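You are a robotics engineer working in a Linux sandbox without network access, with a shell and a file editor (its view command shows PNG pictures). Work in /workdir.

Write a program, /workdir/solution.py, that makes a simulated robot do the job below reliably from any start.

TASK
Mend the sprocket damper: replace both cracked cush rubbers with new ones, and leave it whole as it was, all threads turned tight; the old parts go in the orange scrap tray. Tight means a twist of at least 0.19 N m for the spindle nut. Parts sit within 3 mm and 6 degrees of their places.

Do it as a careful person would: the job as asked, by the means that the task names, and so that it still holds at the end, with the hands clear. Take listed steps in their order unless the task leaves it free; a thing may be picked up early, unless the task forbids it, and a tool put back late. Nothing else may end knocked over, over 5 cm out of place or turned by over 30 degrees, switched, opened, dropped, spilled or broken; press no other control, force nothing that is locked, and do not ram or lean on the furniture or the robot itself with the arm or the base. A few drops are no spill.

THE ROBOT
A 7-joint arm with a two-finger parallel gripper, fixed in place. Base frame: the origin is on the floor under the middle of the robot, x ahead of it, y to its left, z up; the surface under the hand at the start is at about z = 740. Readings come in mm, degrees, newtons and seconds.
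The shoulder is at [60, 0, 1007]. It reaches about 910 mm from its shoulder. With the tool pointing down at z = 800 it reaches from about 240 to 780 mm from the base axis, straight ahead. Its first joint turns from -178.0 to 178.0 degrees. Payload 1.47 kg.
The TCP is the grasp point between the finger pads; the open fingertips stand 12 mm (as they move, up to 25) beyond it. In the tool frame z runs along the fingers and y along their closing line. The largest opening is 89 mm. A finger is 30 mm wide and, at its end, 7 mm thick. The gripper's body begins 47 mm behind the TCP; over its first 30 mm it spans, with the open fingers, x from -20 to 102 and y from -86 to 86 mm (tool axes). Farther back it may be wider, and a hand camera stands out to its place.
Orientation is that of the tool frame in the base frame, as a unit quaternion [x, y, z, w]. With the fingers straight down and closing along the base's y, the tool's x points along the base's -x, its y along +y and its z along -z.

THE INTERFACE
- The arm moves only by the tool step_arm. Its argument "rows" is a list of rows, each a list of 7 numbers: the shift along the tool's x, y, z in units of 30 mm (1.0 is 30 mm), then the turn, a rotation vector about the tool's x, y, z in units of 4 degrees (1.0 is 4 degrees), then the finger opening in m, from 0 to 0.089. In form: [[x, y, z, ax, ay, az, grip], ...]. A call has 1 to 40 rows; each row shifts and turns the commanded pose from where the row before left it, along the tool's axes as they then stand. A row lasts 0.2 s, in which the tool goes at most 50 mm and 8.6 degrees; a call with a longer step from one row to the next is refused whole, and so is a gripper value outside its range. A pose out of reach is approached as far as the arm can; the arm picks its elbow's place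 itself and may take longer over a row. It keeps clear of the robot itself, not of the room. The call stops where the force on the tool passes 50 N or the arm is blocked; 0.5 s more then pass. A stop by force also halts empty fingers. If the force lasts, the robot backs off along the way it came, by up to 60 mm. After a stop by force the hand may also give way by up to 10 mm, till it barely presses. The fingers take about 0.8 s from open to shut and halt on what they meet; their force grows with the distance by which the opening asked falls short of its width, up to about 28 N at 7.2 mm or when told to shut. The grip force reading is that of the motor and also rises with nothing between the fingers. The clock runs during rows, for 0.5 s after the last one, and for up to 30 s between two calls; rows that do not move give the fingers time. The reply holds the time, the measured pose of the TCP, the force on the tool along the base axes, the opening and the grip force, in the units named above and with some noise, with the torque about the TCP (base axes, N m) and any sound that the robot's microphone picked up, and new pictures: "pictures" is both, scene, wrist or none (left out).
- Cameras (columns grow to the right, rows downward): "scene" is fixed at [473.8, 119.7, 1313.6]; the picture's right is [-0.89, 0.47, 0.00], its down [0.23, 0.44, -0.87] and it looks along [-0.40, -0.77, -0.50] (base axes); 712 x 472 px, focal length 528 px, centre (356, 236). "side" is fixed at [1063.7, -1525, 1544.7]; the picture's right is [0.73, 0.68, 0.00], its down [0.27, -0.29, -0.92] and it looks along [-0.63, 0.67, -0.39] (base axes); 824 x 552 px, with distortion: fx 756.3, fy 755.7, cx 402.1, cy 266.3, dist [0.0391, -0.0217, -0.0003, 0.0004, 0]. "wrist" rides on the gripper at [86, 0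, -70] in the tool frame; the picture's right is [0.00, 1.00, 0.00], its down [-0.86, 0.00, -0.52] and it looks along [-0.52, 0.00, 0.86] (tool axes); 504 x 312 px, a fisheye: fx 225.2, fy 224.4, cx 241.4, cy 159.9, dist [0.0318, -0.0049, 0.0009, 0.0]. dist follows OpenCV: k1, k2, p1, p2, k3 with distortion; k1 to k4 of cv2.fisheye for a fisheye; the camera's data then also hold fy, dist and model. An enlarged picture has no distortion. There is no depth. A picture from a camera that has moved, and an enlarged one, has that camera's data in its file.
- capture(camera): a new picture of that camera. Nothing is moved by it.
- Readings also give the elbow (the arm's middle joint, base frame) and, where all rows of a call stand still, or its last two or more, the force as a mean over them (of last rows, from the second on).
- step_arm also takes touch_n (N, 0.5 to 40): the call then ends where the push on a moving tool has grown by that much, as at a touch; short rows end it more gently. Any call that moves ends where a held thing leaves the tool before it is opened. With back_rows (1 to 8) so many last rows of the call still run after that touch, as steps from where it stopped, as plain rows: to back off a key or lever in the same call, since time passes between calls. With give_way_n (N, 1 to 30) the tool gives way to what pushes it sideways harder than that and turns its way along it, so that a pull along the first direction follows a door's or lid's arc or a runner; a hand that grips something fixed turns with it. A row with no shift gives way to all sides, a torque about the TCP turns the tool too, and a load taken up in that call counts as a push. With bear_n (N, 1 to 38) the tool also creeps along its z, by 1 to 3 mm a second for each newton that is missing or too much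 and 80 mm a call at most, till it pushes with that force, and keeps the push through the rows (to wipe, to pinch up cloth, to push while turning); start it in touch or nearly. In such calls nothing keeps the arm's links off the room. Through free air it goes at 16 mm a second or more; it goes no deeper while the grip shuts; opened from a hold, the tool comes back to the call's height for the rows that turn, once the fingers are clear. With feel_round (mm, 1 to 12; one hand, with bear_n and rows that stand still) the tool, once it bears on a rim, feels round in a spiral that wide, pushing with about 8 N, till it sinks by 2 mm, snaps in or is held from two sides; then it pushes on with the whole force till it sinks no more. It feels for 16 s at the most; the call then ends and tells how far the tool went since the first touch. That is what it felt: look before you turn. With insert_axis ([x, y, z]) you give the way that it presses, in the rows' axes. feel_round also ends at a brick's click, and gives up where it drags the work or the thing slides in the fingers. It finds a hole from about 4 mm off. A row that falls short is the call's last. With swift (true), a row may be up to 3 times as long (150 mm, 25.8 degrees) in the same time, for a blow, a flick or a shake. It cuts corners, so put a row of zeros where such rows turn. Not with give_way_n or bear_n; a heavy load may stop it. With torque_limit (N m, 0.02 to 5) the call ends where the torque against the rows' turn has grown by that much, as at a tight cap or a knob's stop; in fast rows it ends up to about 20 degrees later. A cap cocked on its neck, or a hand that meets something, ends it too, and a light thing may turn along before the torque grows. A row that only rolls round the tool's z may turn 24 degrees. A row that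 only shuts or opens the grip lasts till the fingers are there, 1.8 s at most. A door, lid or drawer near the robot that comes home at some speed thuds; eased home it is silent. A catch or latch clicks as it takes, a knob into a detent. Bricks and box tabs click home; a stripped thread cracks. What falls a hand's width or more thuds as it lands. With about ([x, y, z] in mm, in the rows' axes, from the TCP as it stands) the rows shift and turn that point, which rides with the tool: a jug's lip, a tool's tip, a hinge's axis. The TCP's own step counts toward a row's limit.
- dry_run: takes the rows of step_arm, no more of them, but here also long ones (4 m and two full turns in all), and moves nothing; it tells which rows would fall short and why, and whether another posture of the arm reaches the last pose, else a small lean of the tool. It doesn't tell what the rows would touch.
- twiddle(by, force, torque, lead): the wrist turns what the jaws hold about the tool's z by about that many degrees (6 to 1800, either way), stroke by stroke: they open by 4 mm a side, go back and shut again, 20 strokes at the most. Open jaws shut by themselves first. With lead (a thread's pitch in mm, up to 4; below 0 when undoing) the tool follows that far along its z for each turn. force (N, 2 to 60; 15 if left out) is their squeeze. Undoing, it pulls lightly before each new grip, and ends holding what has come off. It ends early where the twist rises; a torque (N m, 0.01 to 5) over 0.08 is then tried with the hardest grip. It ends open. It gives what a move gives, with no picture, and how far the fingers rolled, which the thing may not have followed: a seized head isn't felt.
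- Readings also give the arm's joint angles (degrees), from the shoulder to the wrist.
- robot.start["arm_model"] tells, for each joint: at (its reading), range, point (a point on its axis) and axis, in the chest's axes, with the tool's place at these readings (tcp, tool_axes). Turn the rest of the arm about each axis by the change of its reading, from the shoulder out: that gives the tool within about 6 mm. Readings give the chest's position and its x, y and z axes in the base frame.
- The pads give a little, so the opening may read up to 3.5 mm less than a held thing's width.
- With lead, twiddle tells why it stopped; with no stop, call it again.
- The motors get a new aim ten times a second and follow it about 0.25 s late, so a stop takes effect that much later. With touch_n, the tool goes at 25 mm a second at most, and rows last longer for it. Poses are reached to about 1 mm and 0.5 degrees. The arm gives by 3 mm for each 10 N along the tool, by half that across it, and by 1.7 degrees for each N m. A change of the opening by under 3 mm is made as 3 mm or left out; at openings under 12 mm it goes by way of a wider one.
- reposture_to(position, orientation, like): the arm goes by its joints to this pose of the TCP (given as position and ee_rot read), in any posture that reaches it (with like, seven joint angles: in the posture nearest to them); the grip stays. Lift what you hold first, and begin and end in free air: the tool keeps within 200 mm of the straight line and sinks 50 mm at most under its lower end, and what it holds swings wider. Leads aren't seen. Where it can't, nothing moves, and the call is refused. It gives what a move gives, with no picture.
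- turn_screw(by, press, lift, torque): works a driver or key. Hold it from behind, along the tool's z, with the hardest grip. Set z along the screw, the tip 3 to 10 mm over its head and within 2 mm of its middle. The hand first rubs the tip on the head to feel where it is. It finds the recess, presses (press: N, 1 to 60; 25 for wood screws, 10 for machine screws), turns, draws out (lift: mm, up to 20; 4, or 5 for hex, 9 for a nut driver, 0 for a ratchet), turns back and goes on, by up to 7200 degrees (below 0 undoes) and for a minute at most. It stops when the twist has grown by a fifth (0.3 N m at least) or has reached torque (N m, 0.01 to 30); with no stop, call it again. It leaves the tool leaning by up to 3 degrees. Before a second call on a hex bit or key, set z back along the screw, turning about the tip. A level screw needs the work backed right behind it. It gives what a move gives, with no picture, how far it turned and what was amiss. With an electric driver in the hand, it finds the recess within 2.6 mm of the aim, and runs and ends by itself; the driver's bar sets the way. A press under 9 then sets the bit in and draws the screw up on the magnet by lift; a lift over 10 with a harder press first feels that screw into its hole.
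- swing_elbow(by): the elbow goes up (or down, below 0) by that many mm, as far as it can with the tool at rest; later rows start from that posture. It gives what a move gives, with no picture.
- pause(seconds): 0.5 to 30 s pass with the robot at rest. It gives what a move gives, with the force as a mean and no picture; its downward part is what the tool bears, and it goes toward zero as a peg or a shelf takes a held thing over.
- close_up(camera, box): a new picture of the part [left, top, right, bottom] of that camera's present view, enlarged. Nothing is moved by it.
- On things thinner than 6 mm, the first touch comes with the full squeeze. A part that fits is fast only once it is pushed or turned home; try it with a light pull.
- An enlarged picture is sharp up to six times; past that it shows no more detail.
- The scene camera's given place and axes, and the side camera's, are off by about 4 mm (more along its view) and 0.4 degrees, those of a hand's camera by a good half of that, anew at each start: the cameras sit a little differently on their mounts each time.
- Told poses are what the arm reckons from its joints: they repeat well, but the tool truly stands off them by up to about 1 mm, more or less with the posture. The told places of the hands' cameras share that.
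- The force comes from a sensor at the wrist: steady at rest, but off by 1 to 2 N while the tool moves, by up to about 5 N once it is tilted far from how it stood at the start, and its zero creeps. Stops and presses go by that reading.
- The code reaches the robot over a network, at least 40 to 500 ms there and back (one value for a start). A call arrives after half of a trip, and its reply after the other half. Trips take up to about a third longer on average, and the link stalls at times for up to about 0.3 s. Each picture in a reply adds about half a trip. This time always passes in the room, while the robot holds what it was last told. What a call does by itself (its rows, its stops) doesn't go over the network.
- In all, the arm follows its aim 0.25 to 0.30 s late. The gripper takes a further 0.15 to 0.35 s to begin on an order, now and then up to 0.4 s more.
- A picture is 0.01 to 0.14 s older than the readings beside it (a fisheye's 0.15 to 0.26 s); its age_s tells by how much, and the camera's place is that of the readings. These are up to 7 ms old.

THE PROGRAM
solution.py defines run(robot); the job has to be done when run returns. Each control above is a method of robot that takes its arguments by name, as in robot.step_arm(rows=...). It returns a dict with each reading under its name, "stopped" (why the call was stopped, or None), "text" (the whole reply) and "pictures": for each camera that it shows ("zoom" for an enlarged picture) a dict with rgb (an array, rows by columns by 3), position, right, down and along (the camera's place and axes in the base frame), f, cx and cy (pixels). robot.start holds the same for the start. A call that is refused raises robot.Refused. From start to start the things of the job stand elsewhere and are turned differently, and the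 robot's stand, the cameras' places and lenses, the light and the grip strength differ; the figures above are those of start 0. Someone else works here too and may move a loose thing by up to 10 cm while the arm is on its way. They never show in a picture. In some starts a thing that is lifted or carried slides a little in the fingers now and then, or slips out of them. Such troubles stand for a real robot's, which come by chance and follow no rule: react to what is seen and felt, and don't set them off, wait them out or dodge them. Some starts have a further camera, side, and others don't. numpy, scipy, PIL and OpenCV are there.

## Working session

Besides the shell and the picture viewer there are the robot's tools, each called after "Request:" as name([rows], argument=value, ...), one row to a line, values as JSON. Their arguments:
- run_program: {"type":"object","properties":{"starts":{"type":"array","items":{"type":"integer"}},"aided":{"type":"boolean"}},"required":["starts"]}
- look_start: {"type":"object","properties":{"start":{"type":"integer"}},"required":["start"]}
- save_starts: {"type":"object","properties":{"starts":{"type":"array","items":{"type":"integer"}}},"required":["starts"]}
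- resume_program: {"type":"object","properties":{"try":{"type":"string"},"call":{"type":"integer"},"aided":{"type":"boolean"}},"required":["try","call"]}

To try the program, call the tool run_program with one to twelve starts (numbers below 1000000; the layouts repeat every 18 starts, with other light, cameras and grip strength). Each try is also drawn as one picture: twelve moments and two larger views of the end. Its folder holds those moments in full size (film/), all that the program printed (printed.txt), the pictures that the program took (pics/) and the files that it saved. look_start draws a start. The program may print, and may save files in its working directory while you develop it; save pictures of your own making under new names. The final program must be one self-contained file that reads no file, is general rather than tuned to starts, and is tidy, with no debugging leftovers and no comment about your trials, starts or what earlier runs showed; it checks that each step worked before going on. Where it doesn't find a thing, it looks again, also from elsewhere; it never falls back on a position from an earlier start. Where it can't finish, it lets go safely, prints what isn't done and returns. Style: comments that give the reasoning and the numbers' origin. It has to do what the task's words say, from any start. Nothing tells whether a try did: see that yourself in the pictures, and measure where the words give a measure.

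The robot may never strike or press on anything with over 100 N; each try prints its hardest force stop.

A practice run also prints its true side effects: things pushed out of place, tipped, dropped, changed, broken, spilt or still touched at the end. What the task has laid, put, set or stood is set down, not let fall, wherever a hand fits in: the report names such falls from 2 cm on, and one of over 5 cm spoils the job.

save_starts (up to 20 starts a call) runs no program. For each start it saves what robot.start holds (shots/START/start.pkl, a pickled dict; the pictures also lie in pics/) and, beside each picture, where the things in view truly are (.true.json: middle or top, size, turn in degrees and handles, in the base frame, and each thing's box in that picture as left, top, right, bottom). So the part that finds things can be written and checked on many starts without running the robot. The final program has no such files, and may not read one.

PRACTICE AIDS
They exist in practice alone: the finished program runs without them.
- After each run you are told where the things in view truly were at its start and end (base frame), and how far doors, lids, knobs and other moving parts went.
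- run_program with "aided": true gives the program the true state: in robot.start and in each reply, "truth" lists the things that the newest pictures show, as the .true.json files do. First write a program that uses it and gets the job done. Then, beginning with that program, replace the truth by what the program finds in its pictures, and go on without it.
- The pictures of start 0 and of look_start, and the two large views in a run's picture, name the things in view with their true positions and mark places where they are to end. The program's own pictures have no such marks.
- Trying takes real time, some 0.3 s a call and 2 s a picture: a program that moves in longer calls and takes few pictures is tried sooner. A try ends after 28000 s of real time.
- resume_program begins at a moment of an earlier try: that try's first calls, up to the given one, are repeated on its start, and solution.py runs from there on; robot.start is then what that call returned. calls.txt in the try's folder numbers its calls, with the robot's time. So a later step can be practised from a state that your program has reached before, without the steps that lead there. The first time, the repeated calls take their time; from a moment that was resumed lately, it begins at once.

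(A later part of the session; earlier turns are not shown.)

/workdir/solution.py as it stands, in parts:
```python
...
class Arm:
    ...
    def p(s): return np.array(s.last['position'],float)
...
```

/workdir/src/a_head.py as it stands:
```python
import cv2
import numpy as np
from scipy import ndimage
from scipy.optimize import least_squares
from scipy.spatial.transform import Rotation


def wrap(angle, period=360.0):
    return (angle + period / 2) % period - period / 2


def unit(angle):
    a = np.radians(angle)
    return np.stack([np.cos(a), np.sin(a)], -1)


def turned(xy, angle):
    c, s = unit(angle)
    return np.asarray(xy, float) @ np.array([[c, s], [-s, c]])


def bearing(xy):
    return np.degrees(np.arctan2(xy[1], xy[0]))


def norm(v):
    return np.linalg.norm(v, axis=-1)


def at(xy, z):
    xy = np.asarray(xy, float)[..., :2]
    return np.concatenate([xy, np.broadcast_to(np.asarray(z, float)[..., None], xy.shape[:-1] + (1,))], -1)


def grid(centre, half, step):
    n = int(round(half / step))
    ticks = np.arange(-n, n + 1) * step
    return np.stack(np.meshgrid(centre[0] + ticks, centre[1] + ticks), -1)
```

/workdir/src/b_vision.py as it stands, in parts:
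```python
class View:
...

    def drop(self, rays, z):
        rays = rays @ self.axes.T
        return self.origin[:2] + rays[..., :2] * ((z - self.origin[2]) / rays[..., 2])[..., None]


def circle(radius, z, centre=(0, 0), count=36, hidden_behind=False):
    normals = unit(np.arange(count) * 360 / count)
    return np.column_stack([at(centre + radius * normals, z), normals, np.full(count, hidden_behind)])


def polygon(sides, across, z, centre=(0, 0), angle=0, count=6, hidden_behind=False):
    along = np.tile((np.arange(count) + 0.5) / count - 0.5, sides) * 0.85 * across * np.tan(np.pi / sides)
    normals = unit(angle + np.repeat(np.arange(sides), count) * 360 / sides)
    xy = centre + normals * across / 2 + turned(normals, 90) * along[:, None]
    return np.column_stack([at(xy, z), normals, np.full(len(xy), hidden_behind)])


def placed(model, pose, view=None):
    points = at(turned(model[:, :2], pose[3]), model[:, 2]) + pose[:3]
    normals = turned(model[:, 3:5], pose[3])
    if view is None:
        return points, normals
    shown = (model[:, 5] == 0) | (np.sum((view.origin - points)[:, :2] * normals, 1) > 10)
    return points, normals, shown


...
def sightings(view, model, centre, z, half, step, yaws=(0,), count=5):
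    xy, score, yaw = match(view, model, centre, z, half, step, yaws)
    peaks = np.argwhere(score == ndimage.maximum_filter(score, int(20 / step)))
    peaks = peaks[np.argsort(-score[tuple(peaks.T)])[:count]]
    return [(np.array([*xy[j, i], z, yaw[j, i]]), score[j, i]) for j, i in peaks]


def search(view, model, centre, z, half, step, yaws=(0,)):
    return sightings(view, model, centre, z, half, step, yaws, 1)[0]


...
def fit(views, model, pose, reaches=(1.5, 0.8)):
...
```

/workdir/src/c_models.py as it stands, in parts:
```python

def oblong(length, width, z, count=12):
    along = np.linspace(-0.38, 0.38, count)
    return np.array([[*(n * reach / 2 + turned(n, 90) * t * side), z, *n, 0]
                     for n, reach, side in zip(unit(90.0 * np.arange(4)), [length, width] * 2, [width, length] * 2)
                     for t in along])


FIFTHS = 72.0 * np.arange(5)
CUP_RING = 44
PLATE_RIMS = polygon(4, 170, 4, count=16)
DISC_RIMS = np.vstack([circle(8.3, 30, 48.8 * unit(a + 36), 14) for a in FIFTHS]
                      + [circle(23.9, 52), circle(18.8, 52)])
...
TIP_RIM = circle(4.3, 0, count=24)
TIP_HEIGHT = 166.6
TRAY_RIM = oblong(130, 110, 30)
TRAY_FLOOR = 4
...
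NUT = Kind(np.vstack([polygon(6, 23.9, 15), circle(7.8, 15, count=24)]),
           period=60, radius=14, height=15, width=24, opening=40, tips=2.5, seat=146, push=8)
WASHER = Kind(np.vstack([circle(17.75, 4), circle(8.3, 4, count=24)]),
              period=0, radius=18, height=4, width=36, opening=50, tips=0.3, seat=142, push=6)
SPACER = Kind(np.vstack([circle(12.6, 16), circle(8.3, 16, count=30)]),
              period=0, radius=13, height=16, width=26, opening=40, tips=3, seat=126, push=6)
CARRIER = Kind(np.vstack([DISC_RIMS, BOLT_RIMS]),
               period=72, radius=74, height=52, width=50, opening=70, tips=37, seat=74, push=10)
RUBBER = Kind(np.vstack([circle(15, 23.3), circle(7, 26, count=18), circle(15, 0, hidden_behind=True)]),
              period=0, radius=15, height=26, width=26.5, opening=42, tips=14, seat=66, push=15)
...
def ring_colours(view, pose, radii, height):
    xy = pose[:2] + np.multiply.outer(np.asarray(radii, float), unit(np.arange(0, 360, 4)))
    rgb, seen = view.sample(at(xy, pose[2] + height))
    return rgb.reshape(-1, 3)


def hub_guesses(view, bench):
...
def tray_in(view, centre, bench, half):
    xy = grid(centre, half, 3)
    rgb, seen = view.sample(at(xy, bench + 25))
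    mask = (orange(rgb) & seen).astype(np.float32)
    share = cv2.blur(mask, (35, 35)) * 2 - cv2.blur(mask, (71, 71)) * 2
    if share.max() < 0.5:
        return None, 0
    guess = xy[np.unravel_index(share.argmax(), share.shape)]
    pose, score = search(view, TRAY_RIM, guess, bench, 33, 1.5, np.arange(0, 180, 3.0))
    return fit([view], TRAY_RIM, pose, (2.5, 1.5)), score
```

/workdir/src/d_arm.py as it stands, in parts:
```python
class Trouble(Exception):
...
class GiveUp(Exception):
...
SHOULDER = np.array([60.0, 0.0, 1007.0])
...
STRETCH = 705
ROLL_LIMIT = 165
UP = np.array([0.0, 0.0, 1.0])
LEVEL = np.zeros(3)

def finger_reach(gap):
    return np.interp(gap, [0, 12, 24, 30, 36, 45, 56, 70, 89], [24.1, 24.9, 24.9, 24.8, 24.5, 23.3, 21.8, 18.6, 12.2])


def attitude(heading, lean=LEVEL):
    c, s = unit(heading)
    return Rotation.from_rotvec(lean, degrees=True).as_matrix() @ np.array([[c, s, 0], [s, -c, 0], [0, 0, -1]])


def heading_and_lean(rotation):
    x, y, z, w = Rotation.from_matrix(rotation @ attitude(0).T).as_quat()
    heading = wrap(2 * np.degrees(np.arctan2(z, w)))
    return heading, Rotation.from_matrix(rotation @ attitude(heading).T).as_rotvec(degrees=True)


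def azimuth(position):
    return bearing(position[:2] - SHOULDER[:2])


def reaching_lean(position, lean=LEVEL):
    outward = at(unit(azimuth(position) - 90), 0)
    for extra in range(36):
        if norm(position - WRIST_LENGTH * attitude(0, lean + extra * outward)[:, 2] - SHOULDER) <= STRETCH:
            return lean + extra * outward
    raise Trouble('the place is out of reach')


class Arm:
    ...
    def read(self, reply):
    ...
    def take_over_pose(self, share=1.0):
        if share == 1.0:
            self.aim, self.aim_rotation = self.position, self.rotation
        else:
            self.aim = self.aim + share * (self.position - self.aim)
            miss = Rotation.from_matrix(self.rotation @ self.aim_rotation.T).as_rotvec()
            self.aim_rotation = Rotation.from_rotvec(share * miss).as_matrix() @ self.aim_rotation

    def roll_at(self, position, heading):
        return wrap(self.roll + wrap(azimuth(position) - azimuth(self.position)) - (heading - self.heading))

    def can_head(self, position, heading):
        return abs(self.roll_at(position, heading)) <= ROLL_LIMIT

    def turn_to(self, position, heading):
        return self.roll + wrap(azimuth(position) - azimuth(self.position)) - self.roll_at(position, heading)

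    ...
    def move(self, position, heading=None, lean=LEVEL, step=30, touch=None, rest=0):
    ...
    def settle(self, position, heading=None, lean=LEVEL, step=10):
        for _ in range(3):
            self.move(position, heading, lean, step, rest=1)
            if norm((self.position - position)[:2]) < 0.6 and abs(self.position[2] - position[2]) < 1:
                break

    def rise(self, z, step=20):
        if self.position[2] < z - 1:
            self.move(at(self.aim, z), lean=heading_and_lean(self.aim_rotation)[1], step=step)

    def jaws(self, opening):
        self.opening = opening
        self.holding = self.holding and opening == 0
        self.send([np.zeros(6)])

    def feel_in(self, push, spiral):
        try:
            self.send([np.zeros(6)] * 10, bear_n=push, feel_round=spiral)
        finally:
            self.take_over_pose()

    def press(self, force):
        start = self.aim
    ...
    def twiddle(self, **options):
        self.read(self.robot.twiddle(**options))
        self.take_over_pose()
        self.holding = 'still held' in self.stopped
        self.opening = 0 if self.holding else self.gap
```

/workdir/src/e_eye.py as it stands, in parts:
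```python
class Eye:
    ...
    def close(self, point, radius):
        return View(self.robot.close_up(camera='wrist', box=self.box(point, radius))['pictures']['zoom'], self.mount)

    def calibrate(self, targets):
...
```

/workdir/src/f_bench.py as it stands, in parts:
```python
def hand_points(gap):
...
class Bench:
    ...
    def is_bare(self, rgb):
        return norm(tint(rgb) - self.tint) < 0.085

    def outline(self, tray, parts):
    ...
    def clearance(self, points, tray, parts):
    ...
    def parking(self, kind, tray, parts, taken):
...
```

View /workdir/pics/m.png

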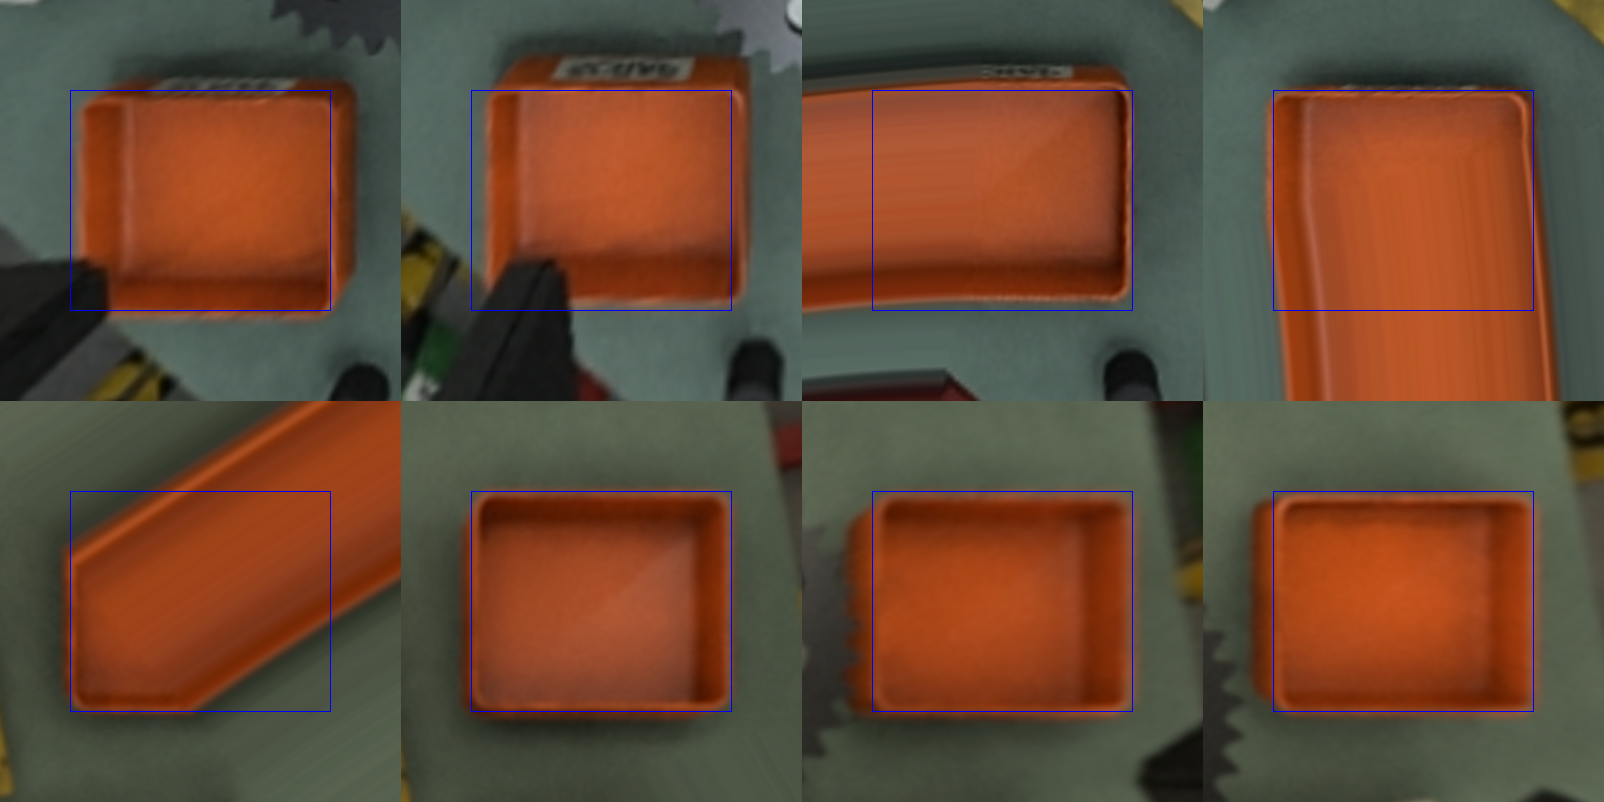

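```bash
cd /workdir && python - <<'EOF'
s=open('src/b_vision.py').read()
s=s.replace("hidden_behind=False","side=0").replace("np.full(count, hidden_behind)","np.full(count, side)").replace("np.full(len(xy), hidden_behind)","np.full(len(xy), side)")
s=s.replace("shown = (model[:, 5] == 0) | (np.sum((view.origin - points)[:, :2] * normals, 1) > 10)","shown = model[:, 5] * np.sum((view.origin - points)[:, :2] * normals, 1) >= 0")
s=s.replace('''    def drop(self''','''    def masked(self, test):
        view = copy.copy(self)
        view.rgb = np.repeat(test(self.rgb)[..., None] * np.float32(200), 3, -1)
        return view

    def drop(self''')
open('src/b_vision.py','w').write(s)
s=open('src/a_head.py').read().replace("import cv2","import copy\n\nimport cv2"); open('src/a_head.py','w').write(s)
s=open('src/c_models.py').read()
s=s.replace("hidden_behind=True","side=1")
i=s.index('def oblong'); j=s.index('FIFTHS =')
s=s[:i]+'''def oblong(length, width, z, side):
    return np.array([[*(n * across / 2 + turned(n, 90) * t * along), z, *n, side]
                     for n, across, along in zip(unit(90.0 * np.arange(4)), [length, width] * 2, [width, length] * 2)
                     for t in np.linspace(-0.4, 0.4, 12)])


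'''+s[j:]
s=s.replace("TRAY_RIM = oblong(130, 110, 30)","TRAY_OUTLINE = np.vstack([oblong(130, 110, 30, -1), oblong(128, 108, 1, 1)])")
s=s.replace('''    pose, score = search(view, TRAY_RIM, guess, bench, 33, 1.5, np.arange(0, 180, 3.0))
    return fit([view], TRAY_RIM, pose, (2.5, 1.5)), score''','''    view = view.masked(orange)
    pose, score = search(view, TRAY_OUTLINE, guess, bench, 36, 2, np.arange(0, 180, 3.0))
    return fit([view], TRAY_OUTLINE, pose, (3, 2)), score''')
open('src/c_models.py','w').write(s)
s=open('src/d_arm.py').read()
s=s.replace('''        finally:
            self.take_over_pose()
''','''        finally:
            self.take_over_pose()
            self.aim = self.aim - GIVE * max(self.force[2], 0) * UP
''').replace("ROLL_LIMIT = 165\n","ROLL_LIMIT = 165\nGIVE = 0.7\n")
open('src/d_arm.py','w').write(s)
EOF
cat > src/g_job.py <<'EOF'

NOMINAL_BENCH = 740
TRAVEL = 188
LOOK = 75
STRADDLE = 21


class Part:
    def __init__(self, name, kind, pose, place, worn=False):
        self.name, self.kind, self.pose, self.place, self.worn = name, kind, np.array(pose, float), place, worn
        self.seat = self.pose.copy() if place == 'hub' else None


class Job:
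    def __init__(self, robot):
        self.robot = robot
        self.arm = Arm(robot)
        self.eye = Eye(robot, self.arm)
        self.z = NOMINAL_BENCH
        self.parts = []
        self.blocked = []
        self.offset, self.tilt, self.twist = 25 * UP, LEVEL, 0.0

    # ---- moving the hand by the part that it holds or is about to take

    def plan_grip(self, kind):
        self.offset, self.tilt = (finger_reach(kind.width) + kind.tips) * UP, LEVEL

    def tool_pose(self, point, heading):
        lean = attitude(heading) @ self.tilt
        for _ in range(2):
            lean = reaching_lean(point - attitude(heading, lean) @ self.offset, lean)
        return point - attitude(heading, lean) @ self.offset, heading, lean

    def foot(self):
        return self.arm.position + self.arm.rotation @ self.offset

    def hand_to(self, point, heading=None, **options):
        if heading is None:
            heading = heading_and_lean(self.arm.aim_rotation)[0]
        return self.arm.move(*self.tool_pose(point, heading), **options)

    def hand_up(self, height=TRAVEL, step=20):
        self.arm.rise(self.arm.position[2] + self.z + height - self.foot()[2], step)

    def travel(self, point, heading):
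        if norm((point - self.foot())[:2]) > 12 or abs(self.arm.turn_to(point, heading)) > 12:
            self.hand_up()
            self.hand_to(at(point, max(point[2], self.z + TRAVEL)), heading, step=25)
        self.hand_to(point, heading, step=20, rest=1)

    def others(self, part):
        return [p for p in self.parts if p is not part and p.place in ('hub', 'bench', 'tray')]

    def best_heading(self, part, point, headings=None):
        if headings is None:
            headings = np.arange(0, 360, 5.0)
        on_axis = norm(point[:2] - self.hub) < 15
        hand = hand_points(part.kind.opening)
        options = []
        for heading in headings:
            if not self.arm.can_head(point, heading):
                continue
            position, _, lean = self.tool_pose(point, heading)
            points = position + hand @ attitude(heading, lean).T
            room = 20 if on_axis else self.bench.clearance(points, self.tray, self.others(part)).min()
            askew = abs(lean[:2] @ unit(heading))
            roll = abs(self.arm.roll_at(point, heading))
            options.append((min(room, 20) - 3 * askew - 0.01 * abs(self.arm.turn_to(point, heading))
                            - 0.1 * max(roll - 145, 0), heading, room))
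        _, heading, room = max(options)
        self.room = room
        return heading

    def grip_headings(self, part):
        return part.pose[3] + 30 + 60 * np.arange(6) if part.kind is NUT else None

    # ---- finding things

    def find_hub(self):
        guesses = [g for picture in self.robot.start['pictures'].values() for g in hub_guesses(View(picture), self.z)]
        high = self.z + 320
        self.arm.rise(high)
        for stand in (None, 0, -45, 45, -90, 90):
            if stand is not None:
                self.arm.move(at(SHOULDER[:2] + 480 * unit(stand), high + 60), stand, rest=1)
                guesses = hub_guesses(self.eye.wide(), self.z)
            for pose, score in sorted(guesses, key=lambda g: -g[1])[:2]:
                if score < 0.28:
                    break
                self.arm.move(at(pose, high), azimuth(pose) - np.copysign(135, self.arm.roll), rest=1)
                view = self.eye.close(pose[:3], 120)
                pose, score = search(view, CARRIER.rims, pose[:2], pose[2], 60, 1, CARRIER.yaws)
                if score > 0.45:
                    return fit([view], DISC_RIMS, pose)
        raise GiveUp('the damper was not found')

    def touch_down(self, xy, expected, margin=6):
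        reach = finger_reach(self.arm.opening)
        self.arm.move(at(xy, expected + reach + margin), step=5, touch=3)
        if not self.arm.move(at(xy, expected + reach - margin), step=1.5, touch=2):
            return -np.inf
        return self.arm.position[2] - reach

    def survey(self):
        arm, eye = self.arm, self.eye
        carrier = self.find_hub()
        xy = carrier[:2]
        arm.opening = 0
        arm.move(at(xy, self.z + TIP_HEIGHT + 50), step=20)
        tip = self.touch_down(xy, self.z + TIP_HEIGHT, 8)
        arm.rise(self.z + 240)
        if abs(tip - TIP_HEIGHT - self.z) > 15:
            raise GiveUp('the spindle is not where it was seen')
        self.z = carrier[2] = tip - TIP_HEIGHT
        carrier[2] += CARRIER.seat
        arm.opening = 89
        wide, whole, top = [], [], []
        for roll in np.copysign(1, arm.roll) * np.array([135, 45, -45, -135]):
            arm.move(at(xy, self.z + 270), azimuth(xy) - roll, rest=2)
            wide.append(eye.wide().picture)
            whole.append(eye.close(at(xy, self.z + 30), 115).picture)
            top.append(eye.close(at(xy, self.z + 160), 35).picture)

        def best(pictures, model, z, yaws):
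            return max((search(View(p), model, xy, z, 10, 0.7, yaws) for p in pictures), key=lambda s: s[1])[0]

        (plate, carrier, nut, tip), misfit = eye.calibrate([
            (PLATE_RIMS, best(whole, PLATE_RIMS, self.z, np.arange(0, 90, 1.5)), whole),
            (DISC_RIMS, carrier, whole),
            (NUT.rims, best(top, NUT.rims, self.z + NUT.seat, NUT.yaws), top),
            (TIP_RIM, [*xy, tip, 0], top)])
        self.misfit = misfit
        self.hub = (2 * nut[:2] + tip[:2] + carrier[:2]) / 4
        self.stack = [Part(name, kind, [*self.hub, self.z + kind.seat, yaw], 'hub') for name, kind, yaw in (
            ('nut', NUT, nut[3]), ('washer', WASHER, 0), ('spacer', SPACER, 0), ('carrier', CARRIER, carrier[3]))]
        views = [View(picture, eye.mount) for picture in wide]
        self.bench = Bench(views, plate)
        self.tray = max((tray_in(view, self.hub, self.z, 420) for view in views), key=lambda s: s[1])[0]
        self.parts = list(self.stack)
        self.spares = []
        found = [s for view in views for s in sightings(view, RUBBER.rims, self.hub, self.z, 400, 1.5, count=12)
                 if s[1] > 0.45 and self.looks_right(view, Part('', RUBBER, s[0], 'bench'), s[0])]
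        for pose, _ in sorted(found, key=lambda s: -s[1]):
            if len(self.spares) < 2 and all(norm((pose - p.pose)[:2]) > 25 for p in self.spares):
                self.spares.append(Part('new rubber', RUBBER, pose, 'bench'))
        self.parts += self.spares
        self.bench.outline(self.tray, self.spares)

    def looks_right(self, view, part, pose):
        kind = part.kind
        around = ring_colours(view, pose, [kind.radius + 8, kind.radius + 14], 0)
        bare = self.bench.is_bare(around)
        if abs(pose[2] - self.z) < 3 and bare.mean() < 0.25:
            return False
        if kind is RUBBER and not part.worn and bare.any():
            top = ring_colours(view, pose, [9, 11, 13], kind.height)
            return np.median(top) < 0.75 * np.median(around[bare]) and not self.bench.is_bare(top).mean() > 0.6
        return True

    def sight(self, part, centre, z, half, view=None):
        kind = part.kind
        view = view or self.eye.close(at(centre, z + kind.height / 2), half + kind.radius + 10)
        step = 0.5 if half <= 30 and kind is not CARRIER else 1.0
        for pose, score in sightings(view, kind.rims, centre, z, half, step, kind.yaws):
            self.score = score
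            if score < 0.45:
                break
            taken = any(norm((pose - p.pose)[:2]) < 15 and abs(pose[2] - p.pose[2]) < 3 for p in self.others(part))
            if not taken and self.looks_right(view, part, pose):
                pose = fit([view], DISC_RIMS if kind is CARRIER else kind.rims, pose)
                if kind.period:
                    pose[3] = part.pose[3] + wrap(pose[3] - part.pose[3], kind.period)
                return pose
        return None

    def hunt(self, part):
        near = part.pose[:2]
        self.arm.opening = 89
        for turn in (0, 120, -120):
            heading = azimuth(near) + turn
            self.travel(at(near, self.z + 220), heading)
            if part.seat is not None and norm(near - part.seat[:2]) < 30:
                pose = self.sight(part, part.seat[:2], part.seat[2], 3)
                if pose is not None:
                    part.pose, part.place = pose, 'hub'
                    return
            for spot in [(0, 0), (-110, 0), (0, 130), (0, -130), (-130, 130), (-130, -130)]:
                pose = self.sight(part, near + turned(spot, heading), self.z, 80)
                if pose is not None:
                    part.pose, part.place = pose, 'bench'
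                    return
        raise GiveUp(f'the {part.name} was not found')

    def inspect_rubbers(self):
        carrier = self.stack[-1]
        cups = [np.array([*(self.hub + CUP_RING * unit(carrier.seat[3] + a)), self.z + RUBBER.seat, 0]) for a in FIFTHS]
        self.arm.opening = 89
        self.plan_grip(NUT)
        views = []
        for roll in np.copysign(1, self.arm.roll) * np.array([120, 0, -120]):
            self.travel(at(self.hub, self.z + 215), azimuth(self.hub) - roll)
            views.append(self.eye.close(at(self.hub, self.z + 85), 75))
        tops = np.array([[np.percentile(ring_colours(view, cup, [8.5, 10, 11.5], 26).mean(1), [3, 50]) for cup in cups]
                         for view in views])
        self.tops = tops
        pale = np.median(tops[..., 1], 0)
        order = np.argsort(-pale)
        if pale[order[1]] < 1.25 * pale[order[2]]:
            raise GiveUp('the cracked rubbers cannot be told from the sound ones')
        rubbers = [Part('cracked rubber' if k in order[:2] else 'sound rubber', RUBBER, cup, 'hub', k in order[:2])
                   for k, cup in enumerate(cups)]
        self.parts += rubbers
        return [rubber for rubber in rubbers if rubber.worn]

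    # ---- taking hold

    def close_on(self, part):
        kind = part.kind
        self.arm.jaws(0)
        if abs(self.arm.gap - kind.width) > 3:
            gap = self.arm.gap
            self.arm.jaws(kind.opening)
            raise Trouble(f'the fingers shut to {gap} mm, not on the {part.name}')
        self.arm.holding = True
        self.offset = self.arm.rotation.T @ (part.pose[:3] - self.arm.position)
        self.tilt = attitude(self.arm.heading).T @ heading_and_lean(self.arm.aim_rotation)[1]
        self.twist = part.pose[3] - self.arm.heading
        part.place = 'hand'

    def reach_round(self, part, heading):
        kind = part.kind
        point = part.pose[:3]
        top = kind.height if part.place != 'hub' or kind is RUBBER else max(kind.height, 12)
        self.arm.settle(*self.tool_pose(point + (top - kind.tips + 6) * UP, heading), step=15)
        if kind is WASHER and part.place != 'hub':
            if self.hand_to(point - 6 * UP, step=2, touch=2) and self.foot()[2] < point[2] + 0.5:
                return
            raise Trouble('the fingers did not come down beside the washer')
        if self.hand_to(point - (kind is WASHER) * UP, step=4, touch=4, rest=1):
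            raise Trouble(f'the fingers met something at the {part.name}')

    def take_off(self, part):
        self.plan_grip(part.kind)
        heading = self.best_heading(part, part.pose[:3], self.grip_headings(part))
        self.arm.opening = part.kind.opening
        self.travel(part.pose[:3] + 45 * UP, heading)
        self.reach_round(part, heading)
        self.close_on(part)
        if part.kind is NUT:
            self.unscrew(part)
        self.hand_up(self.foot()[2] - self.z + 30, step=3)
        self.hand_up(step=10)

    def unscrew(self, nut):
        self.arm.holding = False
        for _ in range(6):
            self.arm.twiddle(by=-720, lead=-1.5, torque=0.6)
            if self.arm.stopped:
                break
        if not self.arm.holding:
            raise Trouble(f'the nut did not come off: {self.arm.stopped}')
        self.twist = 30

    def pick_up(self, part):
        self.plan_grip(part.kind)
        for _ in range(5):
            heading = self.best_heading(part, part.pose[:3], self.grip_headings(part))
            self.arm.opening = part.kind.opening
            self.travel(part.pose[:3] + LOOK * UP, heading)
            pose = self.sight(part, part.pose[:2], part.pose[2], 20)
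            if pose is None:
                self.hunt(part)
                if part.place == 'hub':
                    return self.take_off(part)
                continue
            shift, part.pose = norm((pose - part.pose)[:2]), pose
            if shift < 8:
                break
        else:
            raise Trouble(f'the {part.name} is not seen in one place')
        if part.kind is NUT:
            heading += wrap(part.pose[3] + 30 - heading, 60)
        self.reach_round(part, heading)
        self.close_on(part)
        self.hand_up(self.foot()[2] - self.z + 20, step=6)
        self.hand_up()

    # ---- putting down and fitting

    def let_go(self, part, place):
        part.pose = np.array([*self.foot(), self.arm.heading + self.twist])
        part.place = place
        self.arm.jaws(part.kind.opening)
        self.hand_up(part.pose[2] - self.z + part.kind.height - part.kind.tips + 8, step=6)

    def set_down(self, part, xy, floor, place):
        self.travel(at(xy, floor + 40), self.best_heading(part, at(xy, floor)))
        self.look_in_hand(part)
        force = 4 if part.kind is CARRIER else 2
        touched = (self.hand_to(at(xy, floor + 4), step=5, touch=force + 1)
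                   or self.hand_to(at(xy, floor - 10), step=1.5, touch=force))
        if not touched or self.foot()[2] > floor + 9:
            self.blocked.append((xy, 30))
            raise Trouble(f'the {part.name} did not come to rest on a flat place')
        self.let_go(part, place)
        part.pose[2] = floor
        self.plan_grip(part.kind)
        self.hand_to(part.pose[:3] + LOOK * UP, step=20, rest=1)
        pose = self.sight(part, xy, floor, 20)
        if pose is not None:
            part.pose = pose

    def look_in_hand(self, part):
        pass

    def park(self, part):
        loose = [p for p in self.others(part) if p.place == 'bench']
        taken = list(self.blocked)
        if part.kind is not CARRIER and self.stack[-1].place == 'hub':
            taken.append((self.bench.parking(CARRIER, self.tray, loose, taken), CARRIER.radius + 15))
        self.set_down(part, self.bench.parking(part.kind, self.tray, loose, taken), self.z, 'bench')

    def scrap(self, part):
        for _ in range(3):
            self.travel(at(self.tray, self.z + TRAVEL), azimuth(self.tray))
            tray, score = tray_in(self.eye.wide(), self.tray[:2], self.z, 250)
            self.score = score
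            if score > 0.5:
                shift, self.tray = norm((tray - self.tray)[:2]), tray
                if shift < 15:
                    break
        spots = self.tray[:2] + turned([(x, y) for x in (-32, -26, 26, 32) for y in (-20, -10, 0, 10, 20)], self.tray[3])
        inside = [p.pose[:2] for p in self.others(part) if p.place == 'tray']

        def merit(spot):
            return (min([norm(spot - xy) for xy in inside] + [52]) - 0.3 * norm(spot - self.tray[:2])
                    - 0.3 * max(norm(spot - SHOULDER[:2]) - 700, 0))

        self.set_down(part, max(spots, key=merit), self.z + TRAY_FLOOR, 'tray')

    def slip_on(self, part, mouth, depth):
        seat = part.seat
        headings = [seat[3] - self.twist] if part.kind is CARRIER else None
        heading = self.best_heading(part, seat[:3], headings)
        self.travel(at(seat, mouth + 15), heading)
        self.look_in_hand(part)
        for spiral in (3, 5):
            self.hand_to(at(seat, mouth + 3), step=3, touch=3)
            self.arm.settle(*self.tool_pose(at(seat, mouth + 3), heading))
            self.arm.feel_in(part.kind.push, spiral)
            if self.foot()[2] < depth:
                return
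            self.hand_to(at(self.foot(), mouth + 15), step=5)
        raise Trouble(f'the {part.name} did not go on')

    def press_home(self, part, force):
        kind = part.kind
        top = part.seat[2] + kind.height
        self.arm.jaws(0 if kind is RUBBER else STRADDLE)
        self.plan_grip(kind)
        felt = self.touch_down(part.seat[:2], top, 4)
        self.felt = [felt - top]
        if felt > -np.inf:
            self.arm.press(force)
            felt = self.touch_down(part.seat[:2], top, 3)
        self.felt.append(felt - top)
        self.hand_up()
        if abs(felt - top) > 1.5:
            raise Trouble(f'the {part.name} is not home')
        part.pose = part.seat.copy()

    def fit_rubber(self, part):
        if norm(self.tilt) > 3:
            self.park(part)
            self.pick_up(part)
        self.slip_on(part, part.seat[2] + 11, part.seat[2] + 7)
        self.let_go(part, 'hub')
        self.press_home(part, 37)

    def fit_ring(self, part):
        mouth = self.z + TIP_HEIGHT - (22 if part.kind is CARRIER else 0)
        self.slip_on(part, mouth, part.seat[2] + 6)
        self.let_go(part, 'hub')
        self.press_home(part, 20 if part.kind is CARRIER else 5)

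    def fit_nut(self, nut):
        tip = self.z + TIP_HEIGHT
        self.slip_on(nut, tip, tip - 7)
        self.arm.holding = False
        nut.place = 'hub'
        for _ in range(5):
            self.arm.twiddle(by=720, lead=1.5, torque=0.35)
            if self.arm.stopped:
                break
        self.arm.jaws(NUT.opening)
        self.hand_up()

    def carry(self, part, deliver):
        for _ in range(6):
            try:
                if part.place == 'lost':
                    self.hunt(part)
                if part.place == 'hub':
                    self.take_off(part)
                elif part.place != 'hand':
                    self.pick_up(part)
                return deliver(part)
            except Trouble as trouble:
                print(f'{part.name}: {trouble}')
                if part.place == 'hand' and not self.arm.holding:
                    part.place, part.pose = 'lost', np.array([*self.foot(), self.arm.heading + self.twist])
                    self.arm.jaws(part.kind.opening)
                self.hand_up(step=10)
        raise GiveUp(f'the {part.name} could not be brought to its place')

    def mend(self):
        self.survey()
        for part in self.stack:
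            self.carry(part, self.park)
        cracked = self.inspect_rubbers()
        for part in cracked:
            self.carry(part, self.scrap)
        for part, old in zip(self.spares, cracked):
            part.seat = old.seat
            self.carry(part, self.fit_rubber)
        for part in self.stack[:0:-1]:
            self.carry(part, self.fit_ring)
        self.carry(self.stack[0], self.fit_nut)


def run(robot):
    try:
        Job(robot).mend()
    except (GiveUp, Trouble) as trouble:
        print(f'Not done: {trouble}')
EOF
cat > dev/spy.py <<'EOF'

# ---------------- dev logging ----------------
import pickle, traceback, functools
np.set_printoptions(precision=1, suppress=True, linewidth=200)
_LOG = open('log.txt', 'w'); _DATA = []
def L(*a): print(*a, file=_LOG, flush=True)
class Spy:
    def __init__(s, robot): s.r = robot; s.start = robot.start; s.truth = robot.start.get('truth', []); s.t = 0; s.n = 0; s.Refused = robot.Refused
    def __getattr__(s, name):
        def call(**kw):
            r = getattr(s.r, name)(**kw); s.n += 1
            if 'truth' in r: s.truth = r['truth']
            if 't' in r:
                s.t = r['t']; s.last = r
                opts = {k: v for k, v in kw.items() if k != 'rows'}
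                extra = ' | '.join(x for x in r['text'].split('\n') if x.split(':')[0] not in ('t','position','ee_rot','ft_force','wrist_torque','finger_gap','gripper_force','joint angles','elbow','chest position','chest axes','stopped','mean force',"joints allow a turn about the tool's z of"))
                L('      #%d t%.0f' % (s.n, s.t), name[:4], len(kw.get('rows', [])), opts or '', r['position'], 'F', r['ft_force'], 'gap', r['finger_gap'], r['gripper_force'], 'q7', r['joint angles'][6], 'ez %d' % r['elbow'][2], (r['stopped'] or '')[:90].replace('the force on the tool changed by as much as was asked; the commanded pose', 'TOUCH')[:70], extra[:160])
            return r
        return call
_NAMES = {'nut': 'spindle nut', 'washer': 'spindle washer', 'spacer': 'wheel spacer', 'carrier': 'sprocket carrier', 'new rubber': 'black cush', 'cracked rubber': 'cracked cush'}
def _true(job, name, near):
    T = [t for t in job.robot.truth if _NAMES.get(name, name) in t['name'] and 'centre' in t]
    return min(T, key=lambda t: norm(np.array(t['centre']) - near)) if T else None
def _wrap(name, after=None):
    f = getattr(Job, name)
    @functools.wraps(f)
    def g(self, *a, **k):
        L('>', name, *[x.name for x in a if isinstance(x, Part)], '#%d t%.0f' % (self.robot.n, self.robot.t))
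        r = f(self, *a, **k)
        if after: after(self, r, *a)
        return r
    setattr(Job, name, g)
def _survey(j, r):
    t = _true(j, 'carrier', at(j.hub, 840))
    L('  SURVEY z %.1f' % j.z, 'mount', j.eye.mount.round(2), 'misfit %.2f' % j.misfit, 'hub', j.hub, t and j.hub - t['centre'][:2], 'tray', j.tray, 'spares', [p.pose[:2] for p in j.spares])
def _sight(j, r, part, centre, z, half, *a):
    t = _true(j, part.name, at(centre if r is None else r, z))
    L('  SIGHT', part.name, 'half', half, 'score %.2f' % j.score, 'none' if r is None else r, 'true', t and (t['centre'], t['yaw'], t['tilt']), 'err', t and r is not None and (r[:2] - t['centre'][:2]))
_close = Eye.close
def _cl(self, *a):
    self.lastview = v = _close(self, *a); return v
Eye.close = _cl
def _sight2(j, r, part, centre, z, half, *a):
    _sight(j, r, part, centre, z, half)
    _DATA.append(dict(tag='sight', name=part.name, centre=np.array(centre), z=z, half=half, pic=j.eye.lastview.picture, mount=j.eye.mount, truth=j.robot.truth, found=r, tint=j.bench.tint, n=j.robot.n))
def _inhand(j, r, part):
    k = part.kind; mid = j.arm.position + j.arm.rotation @ (j.offset - k.height / 2 * UP)
    v = j.eye.close(mid, k.radius + 12); t = _true(j, part.name, mid)
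    if t:
        d = j.arm.rotation.T @ (np.array(t['centre']) - mid)
        L('  INHAND', part.name, 'd', d, 'tilt', t['tilt'], 'dyaw %.0f' % wrap(t['yaw'] - j.arm.heading - j.twist, k.period or 1), 'BIG' if norm(d) > 2.8 or t['tilt'] > 3 else '')
    _DATA.append(dict(tag='hand', name=part.name, pic=v.picture, mount=j.eye.mount, truth=t, position=j.arm.position, rotation=j.arm.rotation, offset=j.offset, tilt=j.tilt, twist=j.twist, n=j.robot.n))
for _n in 'take_off pick_up park scrap fit_rubber fit_ring fit_nut hunt'.split(): _wrap(_n)
_wrap('survey', _survey); _wrap('sight', _sight2); _wrap('look_in_hand', _inhand)
_wrap('best_heading', lambda j, r, *a: L('  HEAD %.0f room %.0f' % (r, j.room), a[1]))
_wrap('inspect_rubbers', lambda j, r: L('  RUBBERS', np.median(j.tops, 0).T.round(0).tolist(), [(p.pose[:2], _true(j, 'cracked rubber', p.pose[:3])['centre']) for p in r] if j.robot.truth else ''))
_wrap('press_home', lambda j, r, *a: L('  FELT', a[0].name, np.array(j.felt)))
_run = run
_print = print
def print(*a, **k):
    if 'file' not in k: L('!!', *a)
    _print(*a, **k)
def run(robot):
    try: _run(Spy(robot))
    except Exception: L(traceback.format_exc()); _print(traceback.format_exc()[-600:])
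    finally:
        for d in _DATA: d['pic'] = {**d['pic'], 'rgb': cv2.imencode('.jpg', d['pic']['rgb'], [cv2.IMWRITE_JPEG_QUALITY, 97])[1]}
        pickle.dump(_DATA, open('data.pkl', 'wb'))
EOF
cat > dev/build.sh <<'EOF'
cd /workdir; if [ "$1" = final ]; then cat src/*.py > solution.py; else cat src/*.py dev/spy.py > solution.py; fi; python -m py_compile solution.py && wc -l solution.py
EOF
sh dev/build.sh; python dev/g7.py
```

```text
1080 solution.py
19 0.09 [-0.16 -0.02]   tray [(686, -25, 0.24), (2, 0, 0.95), (1, -3, 0.93), (4, -1, 0.94)]
20 0.13 [-0.08  0.08]   tray [(0, 0, 0.91), (2, 0, 0.92), (2, 0, 0.67), (1, 0, 0.51)]
22 0.14 [-0.12  0.08]   tray [(1, -2, 0.93), (699, -61, 0.31), (4, 0, 0.96), (5, -1, 0.7)]
24 0.09 [-0.1   0.15]   tray [(669, 84, 0.22), (2, 1, 0.98), (5, 1, 0.88), (3, 0, 0.96)]
27 0.09 [-0.18 -0.01]   tray [(4, 0, 0.67), (6, -4, 0.68), (1, 1, 0.46), (3, 0, 0.44)]
28 0.11 [-0.16  0.05]   tray [(1, 3, 0.87), (0, 0, 0.89), (4, 0, 0.96), (678, -77, 0.25)]
29 0.09 [-0.11  0.09]   tray [(3, 0, 0.49), (1, 0, 0.88), (5, 0, 0.85), (3, 0, 0.62)]
31 0.11 [-0.16  0.05]   tray [(3, 1, 0.96), (7, 0, 0.71), (5, 0, 0.8), (652, 70, 0.27)]
33 0.10 [-0.15  0.06]   tray [(3, 0, 0.48), (2, 0, 0.91), (2, 3, 0.82), (5, 0, 0.64)]
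35 0.13 [-0.13  0.1 ]   tray [(706, 52, 0.32), (3, 0, 0.96), (6, 0, 0.84), (1, 0, 0.96)]
```

Request:
run_program(starts=[0], aided=true)

```text
start 0: the program ran to its end; ended at 714 s after 282 calls; force stops 0; side effects: w carrier is still touched; picture: runs/018_start0/film.png
truly, at the start (base frame, mm): black cush rubber middle [193.0, -469.0, 753.0], turned -89.0 degrees; black cush rubber middle [100.0, -606.0, 819.0], turned 90.0 degrees; black cush rubber middle [205.0, -296.0, 753.0], turned -70.0 degrees; black cush rubber middle [51.0, -538.0, 819.0], turned 90.0 degrees; sprocket carrier middle [65.0, -580.0, 840.0], turned 90.0 degrees; wheel spacer middle [65.0, -580.0, 874.0], turned 90.0 degrees; spindle washer middle [65.0, -580.0, 884.0], turned 90.0 degrees; spindle nut middle [65.0, -580.0, 893.0], turned 90.0 degrees; cracked cush rubber middle [51.0, -622.0, 819.0], turned 90.0 degrees; cracked cush rubber middle [100.0, -554.0, 819.0], turned 90.0 degrees; w scrap top [89.0, -394.0, 744.0], turned 86.0 degrees; orange scrap tray middle [89.0, -394.0, 755.0], turned 86.0 degrees; sprocket damper leaflet middle [-136.0, -497.0, 873.0], turned 90.0 degrees
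truly, at the end (base frame, mm): black cush rubber middle [21.0, -580.0, 819.0], turned 90.0 degrees; black cush rubber middle [100.0, -554.0, 819.0], turned -94.0 degrees; black cush rubber middle [100.0, -606.0, 819.0], turned 90.0 degrees; black cush rubber middle [51.0, -623.0, 819.0], turned -92.0 degrees; black cush rubber middle [51.0, -538.0, 819.0], turned 90.0 degrees; sprocket carrier middle [65.0, -580.0, 957.0], turned 80.0 degrees; wheel spacer middle [237.0, -354.0, 748.0], turned 145.0 degrees; spindle washer middle [182.0, -522.0, 742.0], turned 79.0 degrees; spindle nut middle [201.0, -401.0, 747.0], turned -115.0 degrees; cracked cush rubber middle [91.0, -369.0, 757.0], turned 79.0 degrees; cracked cush rubber middle [87.0, -422.0, 757.0], turned 167.0 degrees; w scrap top [89.0, -394.0, 744.0], turned 86.0 degrees; sprocket damper leaflet middle [-136.0, -497.0, 873.0], turned 90.0 degrees; orange scrap tray middle [89.0, -394.0, 755.0], turned 86.0 degrees
carrier: the carrier did not go on
carrier: the carrier did not go on
carrier: the carrier did not go on
carrier: the carrier did not go on
carrier: the carrier did not go on
carrier: the carrier did not go on
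Not done: the carrier could not be brought to its place
```

```bash
cd /workdir; grep -v '^      #' runs/018_start0/log.txt | cut -c1-200 | head -90; grep -n -A22 '> fit_ring' runs/018_start0/log.txt | head -26 | cut -c1-220
```

```text
> survey #0 t0
  SURVEY z 739.8 mount [ 0.8  1.4 -1.5  0.3 -0.  -0. ] misfit 0.10 hub [  64.9 -580.4] [-0.1 -0.4] tray [  90.9 -399.3  739.8   88.8] spares [array([ 192.4, -472.4]), array([ 204.4, -296.9])]
> take_off nut #22 t22
> best_heading nut #22 t22
  HEAD 60 room 20 [  64.9 -580.4  885.8]
> park nut #33 t236
> best_heading nut #33 t236
  HEAD 35 room 21 [ 201.1 -400.5  739.8]
> look_in_hand nut #35 t241
  INHAND nut d [-0.3  0.1  0.9] tilt 1 dyaw -0 
> sight nut #41 t249
  SIGHT nut half 20 score 0.97 [ 201.8 -400.9  739.8   65.1] true ([201.0, -401.0, 747.0], -115.0, 0) err [0.8 0.1]
> take_off washer #42 t249
> best_heading washer #42 t249
  HEAD 35 room 20 [  64.9 -580.4  881.8]
> park washer #50 t263
> best_heading washer #50 t263
  HEAD 25 room 0 [ 181.1 -520.5  739.8]
> look_in_hand washer #52 t267
  INHAND washer d [0.  0.5 0.1] tilt 0 dyaw -0 
> sight washer #58 t274
  SIGHT washer half 20 score 0.92 [ 182.7 -521.4  739.8   -0. ] true ([182.0, -522.0, 742.0], 79.0, 0) err [0.7 0.6]
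> take_off spacer #59 t274
> best_heading spacer #59 t274
  HEAD 25 room 20 [  64.9 -580.4  865.8]
> park spacer #68 t289
> best_heading spacer #68 t289
  HEAD 80 room 20 [ 237.1 -352.5  739.8]
> look_in_hand spacer #70 t294
  INHAND spacer d [ 0.3  0.3 -0. ] tilt 0 dyaw -0 
> sight spacer #76 t302
  SIGHT spacer half 20 score 0.84 [ 236.8 -353.4  739.8   -0. ] true ([237.0, -354.0, 748.0], 145.0, 0) err [-0.2  0.6]
> take_off carrier #77 t302
> best_heading carrier #77 t302
  HEAD 55 room 20 [  64.9 -580.4  813.8]
> park carrier #85 t319
> best_heading carrier #85 t319
  HEAD 55 room 30 [ 217.1 -640.5  739.8]
> look_in_hand carrier #87 t323
  INHAND carrier d [ 0.8 -0.1  4.3] tilt 0 dyaw -17 BIG
> sight carrier #93 t331
  SIGHT carrier half 20 score 0.83 [ 217.6 -640.1  739.8   36.6] true ([217.0, -640.0, 766.0], 91.0, 0) err [ 0.6 -0.1]
> inspect_rubbers #94 t331
  RUBBERS [[29.0, 39.0, 33.0, 32.0, 45.0], [119.0, 42.0, 41.0, 111.0, 46.0]] [(array([ 100.6, -554.6]), [100.0, -554.0, 819.0]), (array([  51.2, -622.3]), [51.0, -622.0, 819.0])]
> take_off cracked rubber #104 t345
> best_heading cracked rubber #104 t345
  HEAD 185 room 2 [ 100.6 -554.6  805.8]
> scrap cracked rubber #111 t359
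> best_heading cracked rubber #114 t363
  HEAD 270 room 15 [  87.9 -421.3  743.8]
> look_in_hand cracked rubber #116 t367
  INHAND cracked rubber d [-0.   1.3  0.1] tilt 0 dyaw -0 
> sight cracked rubber #122 t374
  SIGHT cracked rubber half 20 score 0.85 [  86.9 -421.4  743.8   -0. ] true ([87.0, -422.0, 757.0], 167.0, 0) err [-0.1  0.6]
> take_off cracked rubber #123 t374
> best_heading cracked rubber #123 t374
  HEAD 280 room 3 [  51.2 -622.3  805.8]
> scrap cracked rubber #131 t390
> best_heading cracked rubber #134 t394
  HEAD 270 room 16 [  89.9 -369.9  743.8]
> look_in_hand cracked rubber #136 t398
  INHAND cracked rubber d [-0.9 -0.6 -0.4] tilt 0 dyaw 0 
> sight cracked rubber #142 t405
  SIGHT cracked rubber half 20 score 0.82 [  91.  -369.4  743.8    0. ] true ([91.0, -369.0, 757.0], 79.0, 0) err [-0.  -0.4]
> pick_up new rubber #143 t405
> best_heading new rubber #143 t405
  HEAD 250 room 17 [ 192.4 -472.4  739.8]
> sight new rubber #146 t411
  SIGHT new rubber half 20 score 0.92 [ 193.2 -468.8  739.8    0. ] true ([193.0, -469.0, 753.0], -89.0, 0) err [0.2 0.2]
> fit_rubber new rubber #152 t420
> best_heading new rubber #152 t420
  HEAD 245 room 3 [ 100.6 -554.6  805.8]
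> look_in_hand new rubber #154 t424
  INHAND new rubber d [ 0.3 -0.7  0. ] tilt 1 dyaw -0 
> press_home new rubber #160 t432
  FELT new rubber [ 3.2 -0.1]
> pick_up new rubber #174 t449
> best_heading new rubber #174 t449
  HEAD 250 room 21 [ 204.4 -296.9  739.8]
> sight new rubber #176 t454
  SIGHT new rubber half 20 score 0.89 [ 204.  -295.4  739.8    0. ] true ([205.0, -296.0, 753.0], -70.0, 0) err [-1.   0.6]
> fit_rubber new rubber #182 t464
> best_heading new rubber #182 t464
  HEAD 225 room 3 [  51.2 -622.3  805.8]
> look_in_hand new rubber #184 t469
  INHAND new rubber d [ 0.2  0.1 -0.8] tilt 1 dyaw -0 
> press_home new rubber #190 t492
  FELT new rubber [ 2.  -0.1]
> pick_up carrier #204 t510
> best_heading carrier #204 t510
272:> fit_ring carrier #213 t525
273-> best_heading carrier #213 t525
274-  HEAD -136 room 20 [  64.9 -580.4  813.8]
275-      #214 t527 step 7  [65.6, -579.9, 986.8] F [0.2, 0.4, -5.8] gap 48.8 26.0 q7 34.2 ez 1251  
276-      #215 t528 step 3  [65.6, -580.0, 959.6] F [0.1, 0.0, -5.7] gap 47.6 23.1 q7 33.6 ez 1248  
277-> look_in_hand carrier #215 t528
278-  INHAND carrier d [0.2 0.3 2.9] tilt 0 dyaw -28 BIG
279-      #217 t530 step 5 {'touch_n': 3} [65.0, -580.5, 947.0] F [0.0, 0.2, -5.6] gap 47.6 23.2 q7 33.2 ez 1247  
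280-      #218 t531 step 2  [65.0, -580.6, 947.1] F [0.1, 0.4, -5.8] gap 47.6 22.9 q7 33.2 ez 1247  
281-      #219 t535 step 10 {'bear_n': 10, 'feel_round': 3} [65.3, -579.7, 894.5] F [-0.5, -0.7, -4.2] gap 47.6 22.9 q7 31.5 ez 1238 stopped in row 10: it sank and bears again, or is held from two sides; the tool went si
282-      #220 t538 step 13  [65.1, -579.9, 960.2] F [0.0, 0.1, -6.0] gap 47.6 22.4 q7 33.6 ez 1248  
283-      #221 t540 step 5 {'touch_n': 3} [65.2, -580.7, 947.0] F [0.3, 0.3, -6.0] gap 47.6 22.6 q7 33.2 ez 1246  
284-      #222 t541 step 2  [65.2, -580.9, 947.2] F [0.2, 0.1, -6.0] gap 47.6 23.1 q7 33.2 ez 1246  
285-      #223 t546 step 10 {'bear_n': 10, 'feel_round': 5} [65.2, -579.9, 894.0] F [-0.4, -0.8, -3.6] gap 47.6 23.2 q7 31.6 ez 1236 stopped in row 10: it sank and bears again, or is held from two sides; the tool went si
286-      #224 t549 step 14  [65.4, -579.8, 959.7] F [0.3, -0.1, -6.0] gap 47.6 23.1 q7 33.7 ez 1249  
287-!! carrier: the carrier did not go on
288-      #225 t550 step 3  [64.5, -580.6, 987.9] F [0.4, 0.0, -6.1] gap 47.6 23.0 q7 34.3 ez 1251  
289:> fit_ring carrier #225 t550
290-> best_heading carrier #225 t550
291-  HEAD -136 room 20 [  64.9 -580.4  813.8]
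292-      #226 t551 step 3  [64.9, -580.4, 959.2] F [0.3, 0.0, -5.7] gap 47.6 22.9 q7 33.7 ez 1248  
293-> look_in_hand carrier #226 t551
294-  INHAND carrier d [ 0.2 -0.6  2.5] tilt 0 dyaw -28 
295-      #228 t553 step 5 {'touch_n': 3} [64.9, -580.4, 946.9] F [0.2, 0.1, -5.8] gap 47.6 22.6 q7 33.4 ez 1246  
296-      #229 t554 step 2  [64.9, -580.5, 947.3] F [0.2, 0.1, -5.7] gap 47.6 22.9 q7 33.4 ez 1247  
297-      #230 t566 step 10 {'bear_n': 10, 'feel_round': 3} [65.4, -579.8, 892.7] F [-0.5, -1.6, -2.3] gap 47.6 23.1 q7 33.6 ez 1236 stopped in row 10: it sank and bears again, or is held from two sides; the tool went si
```

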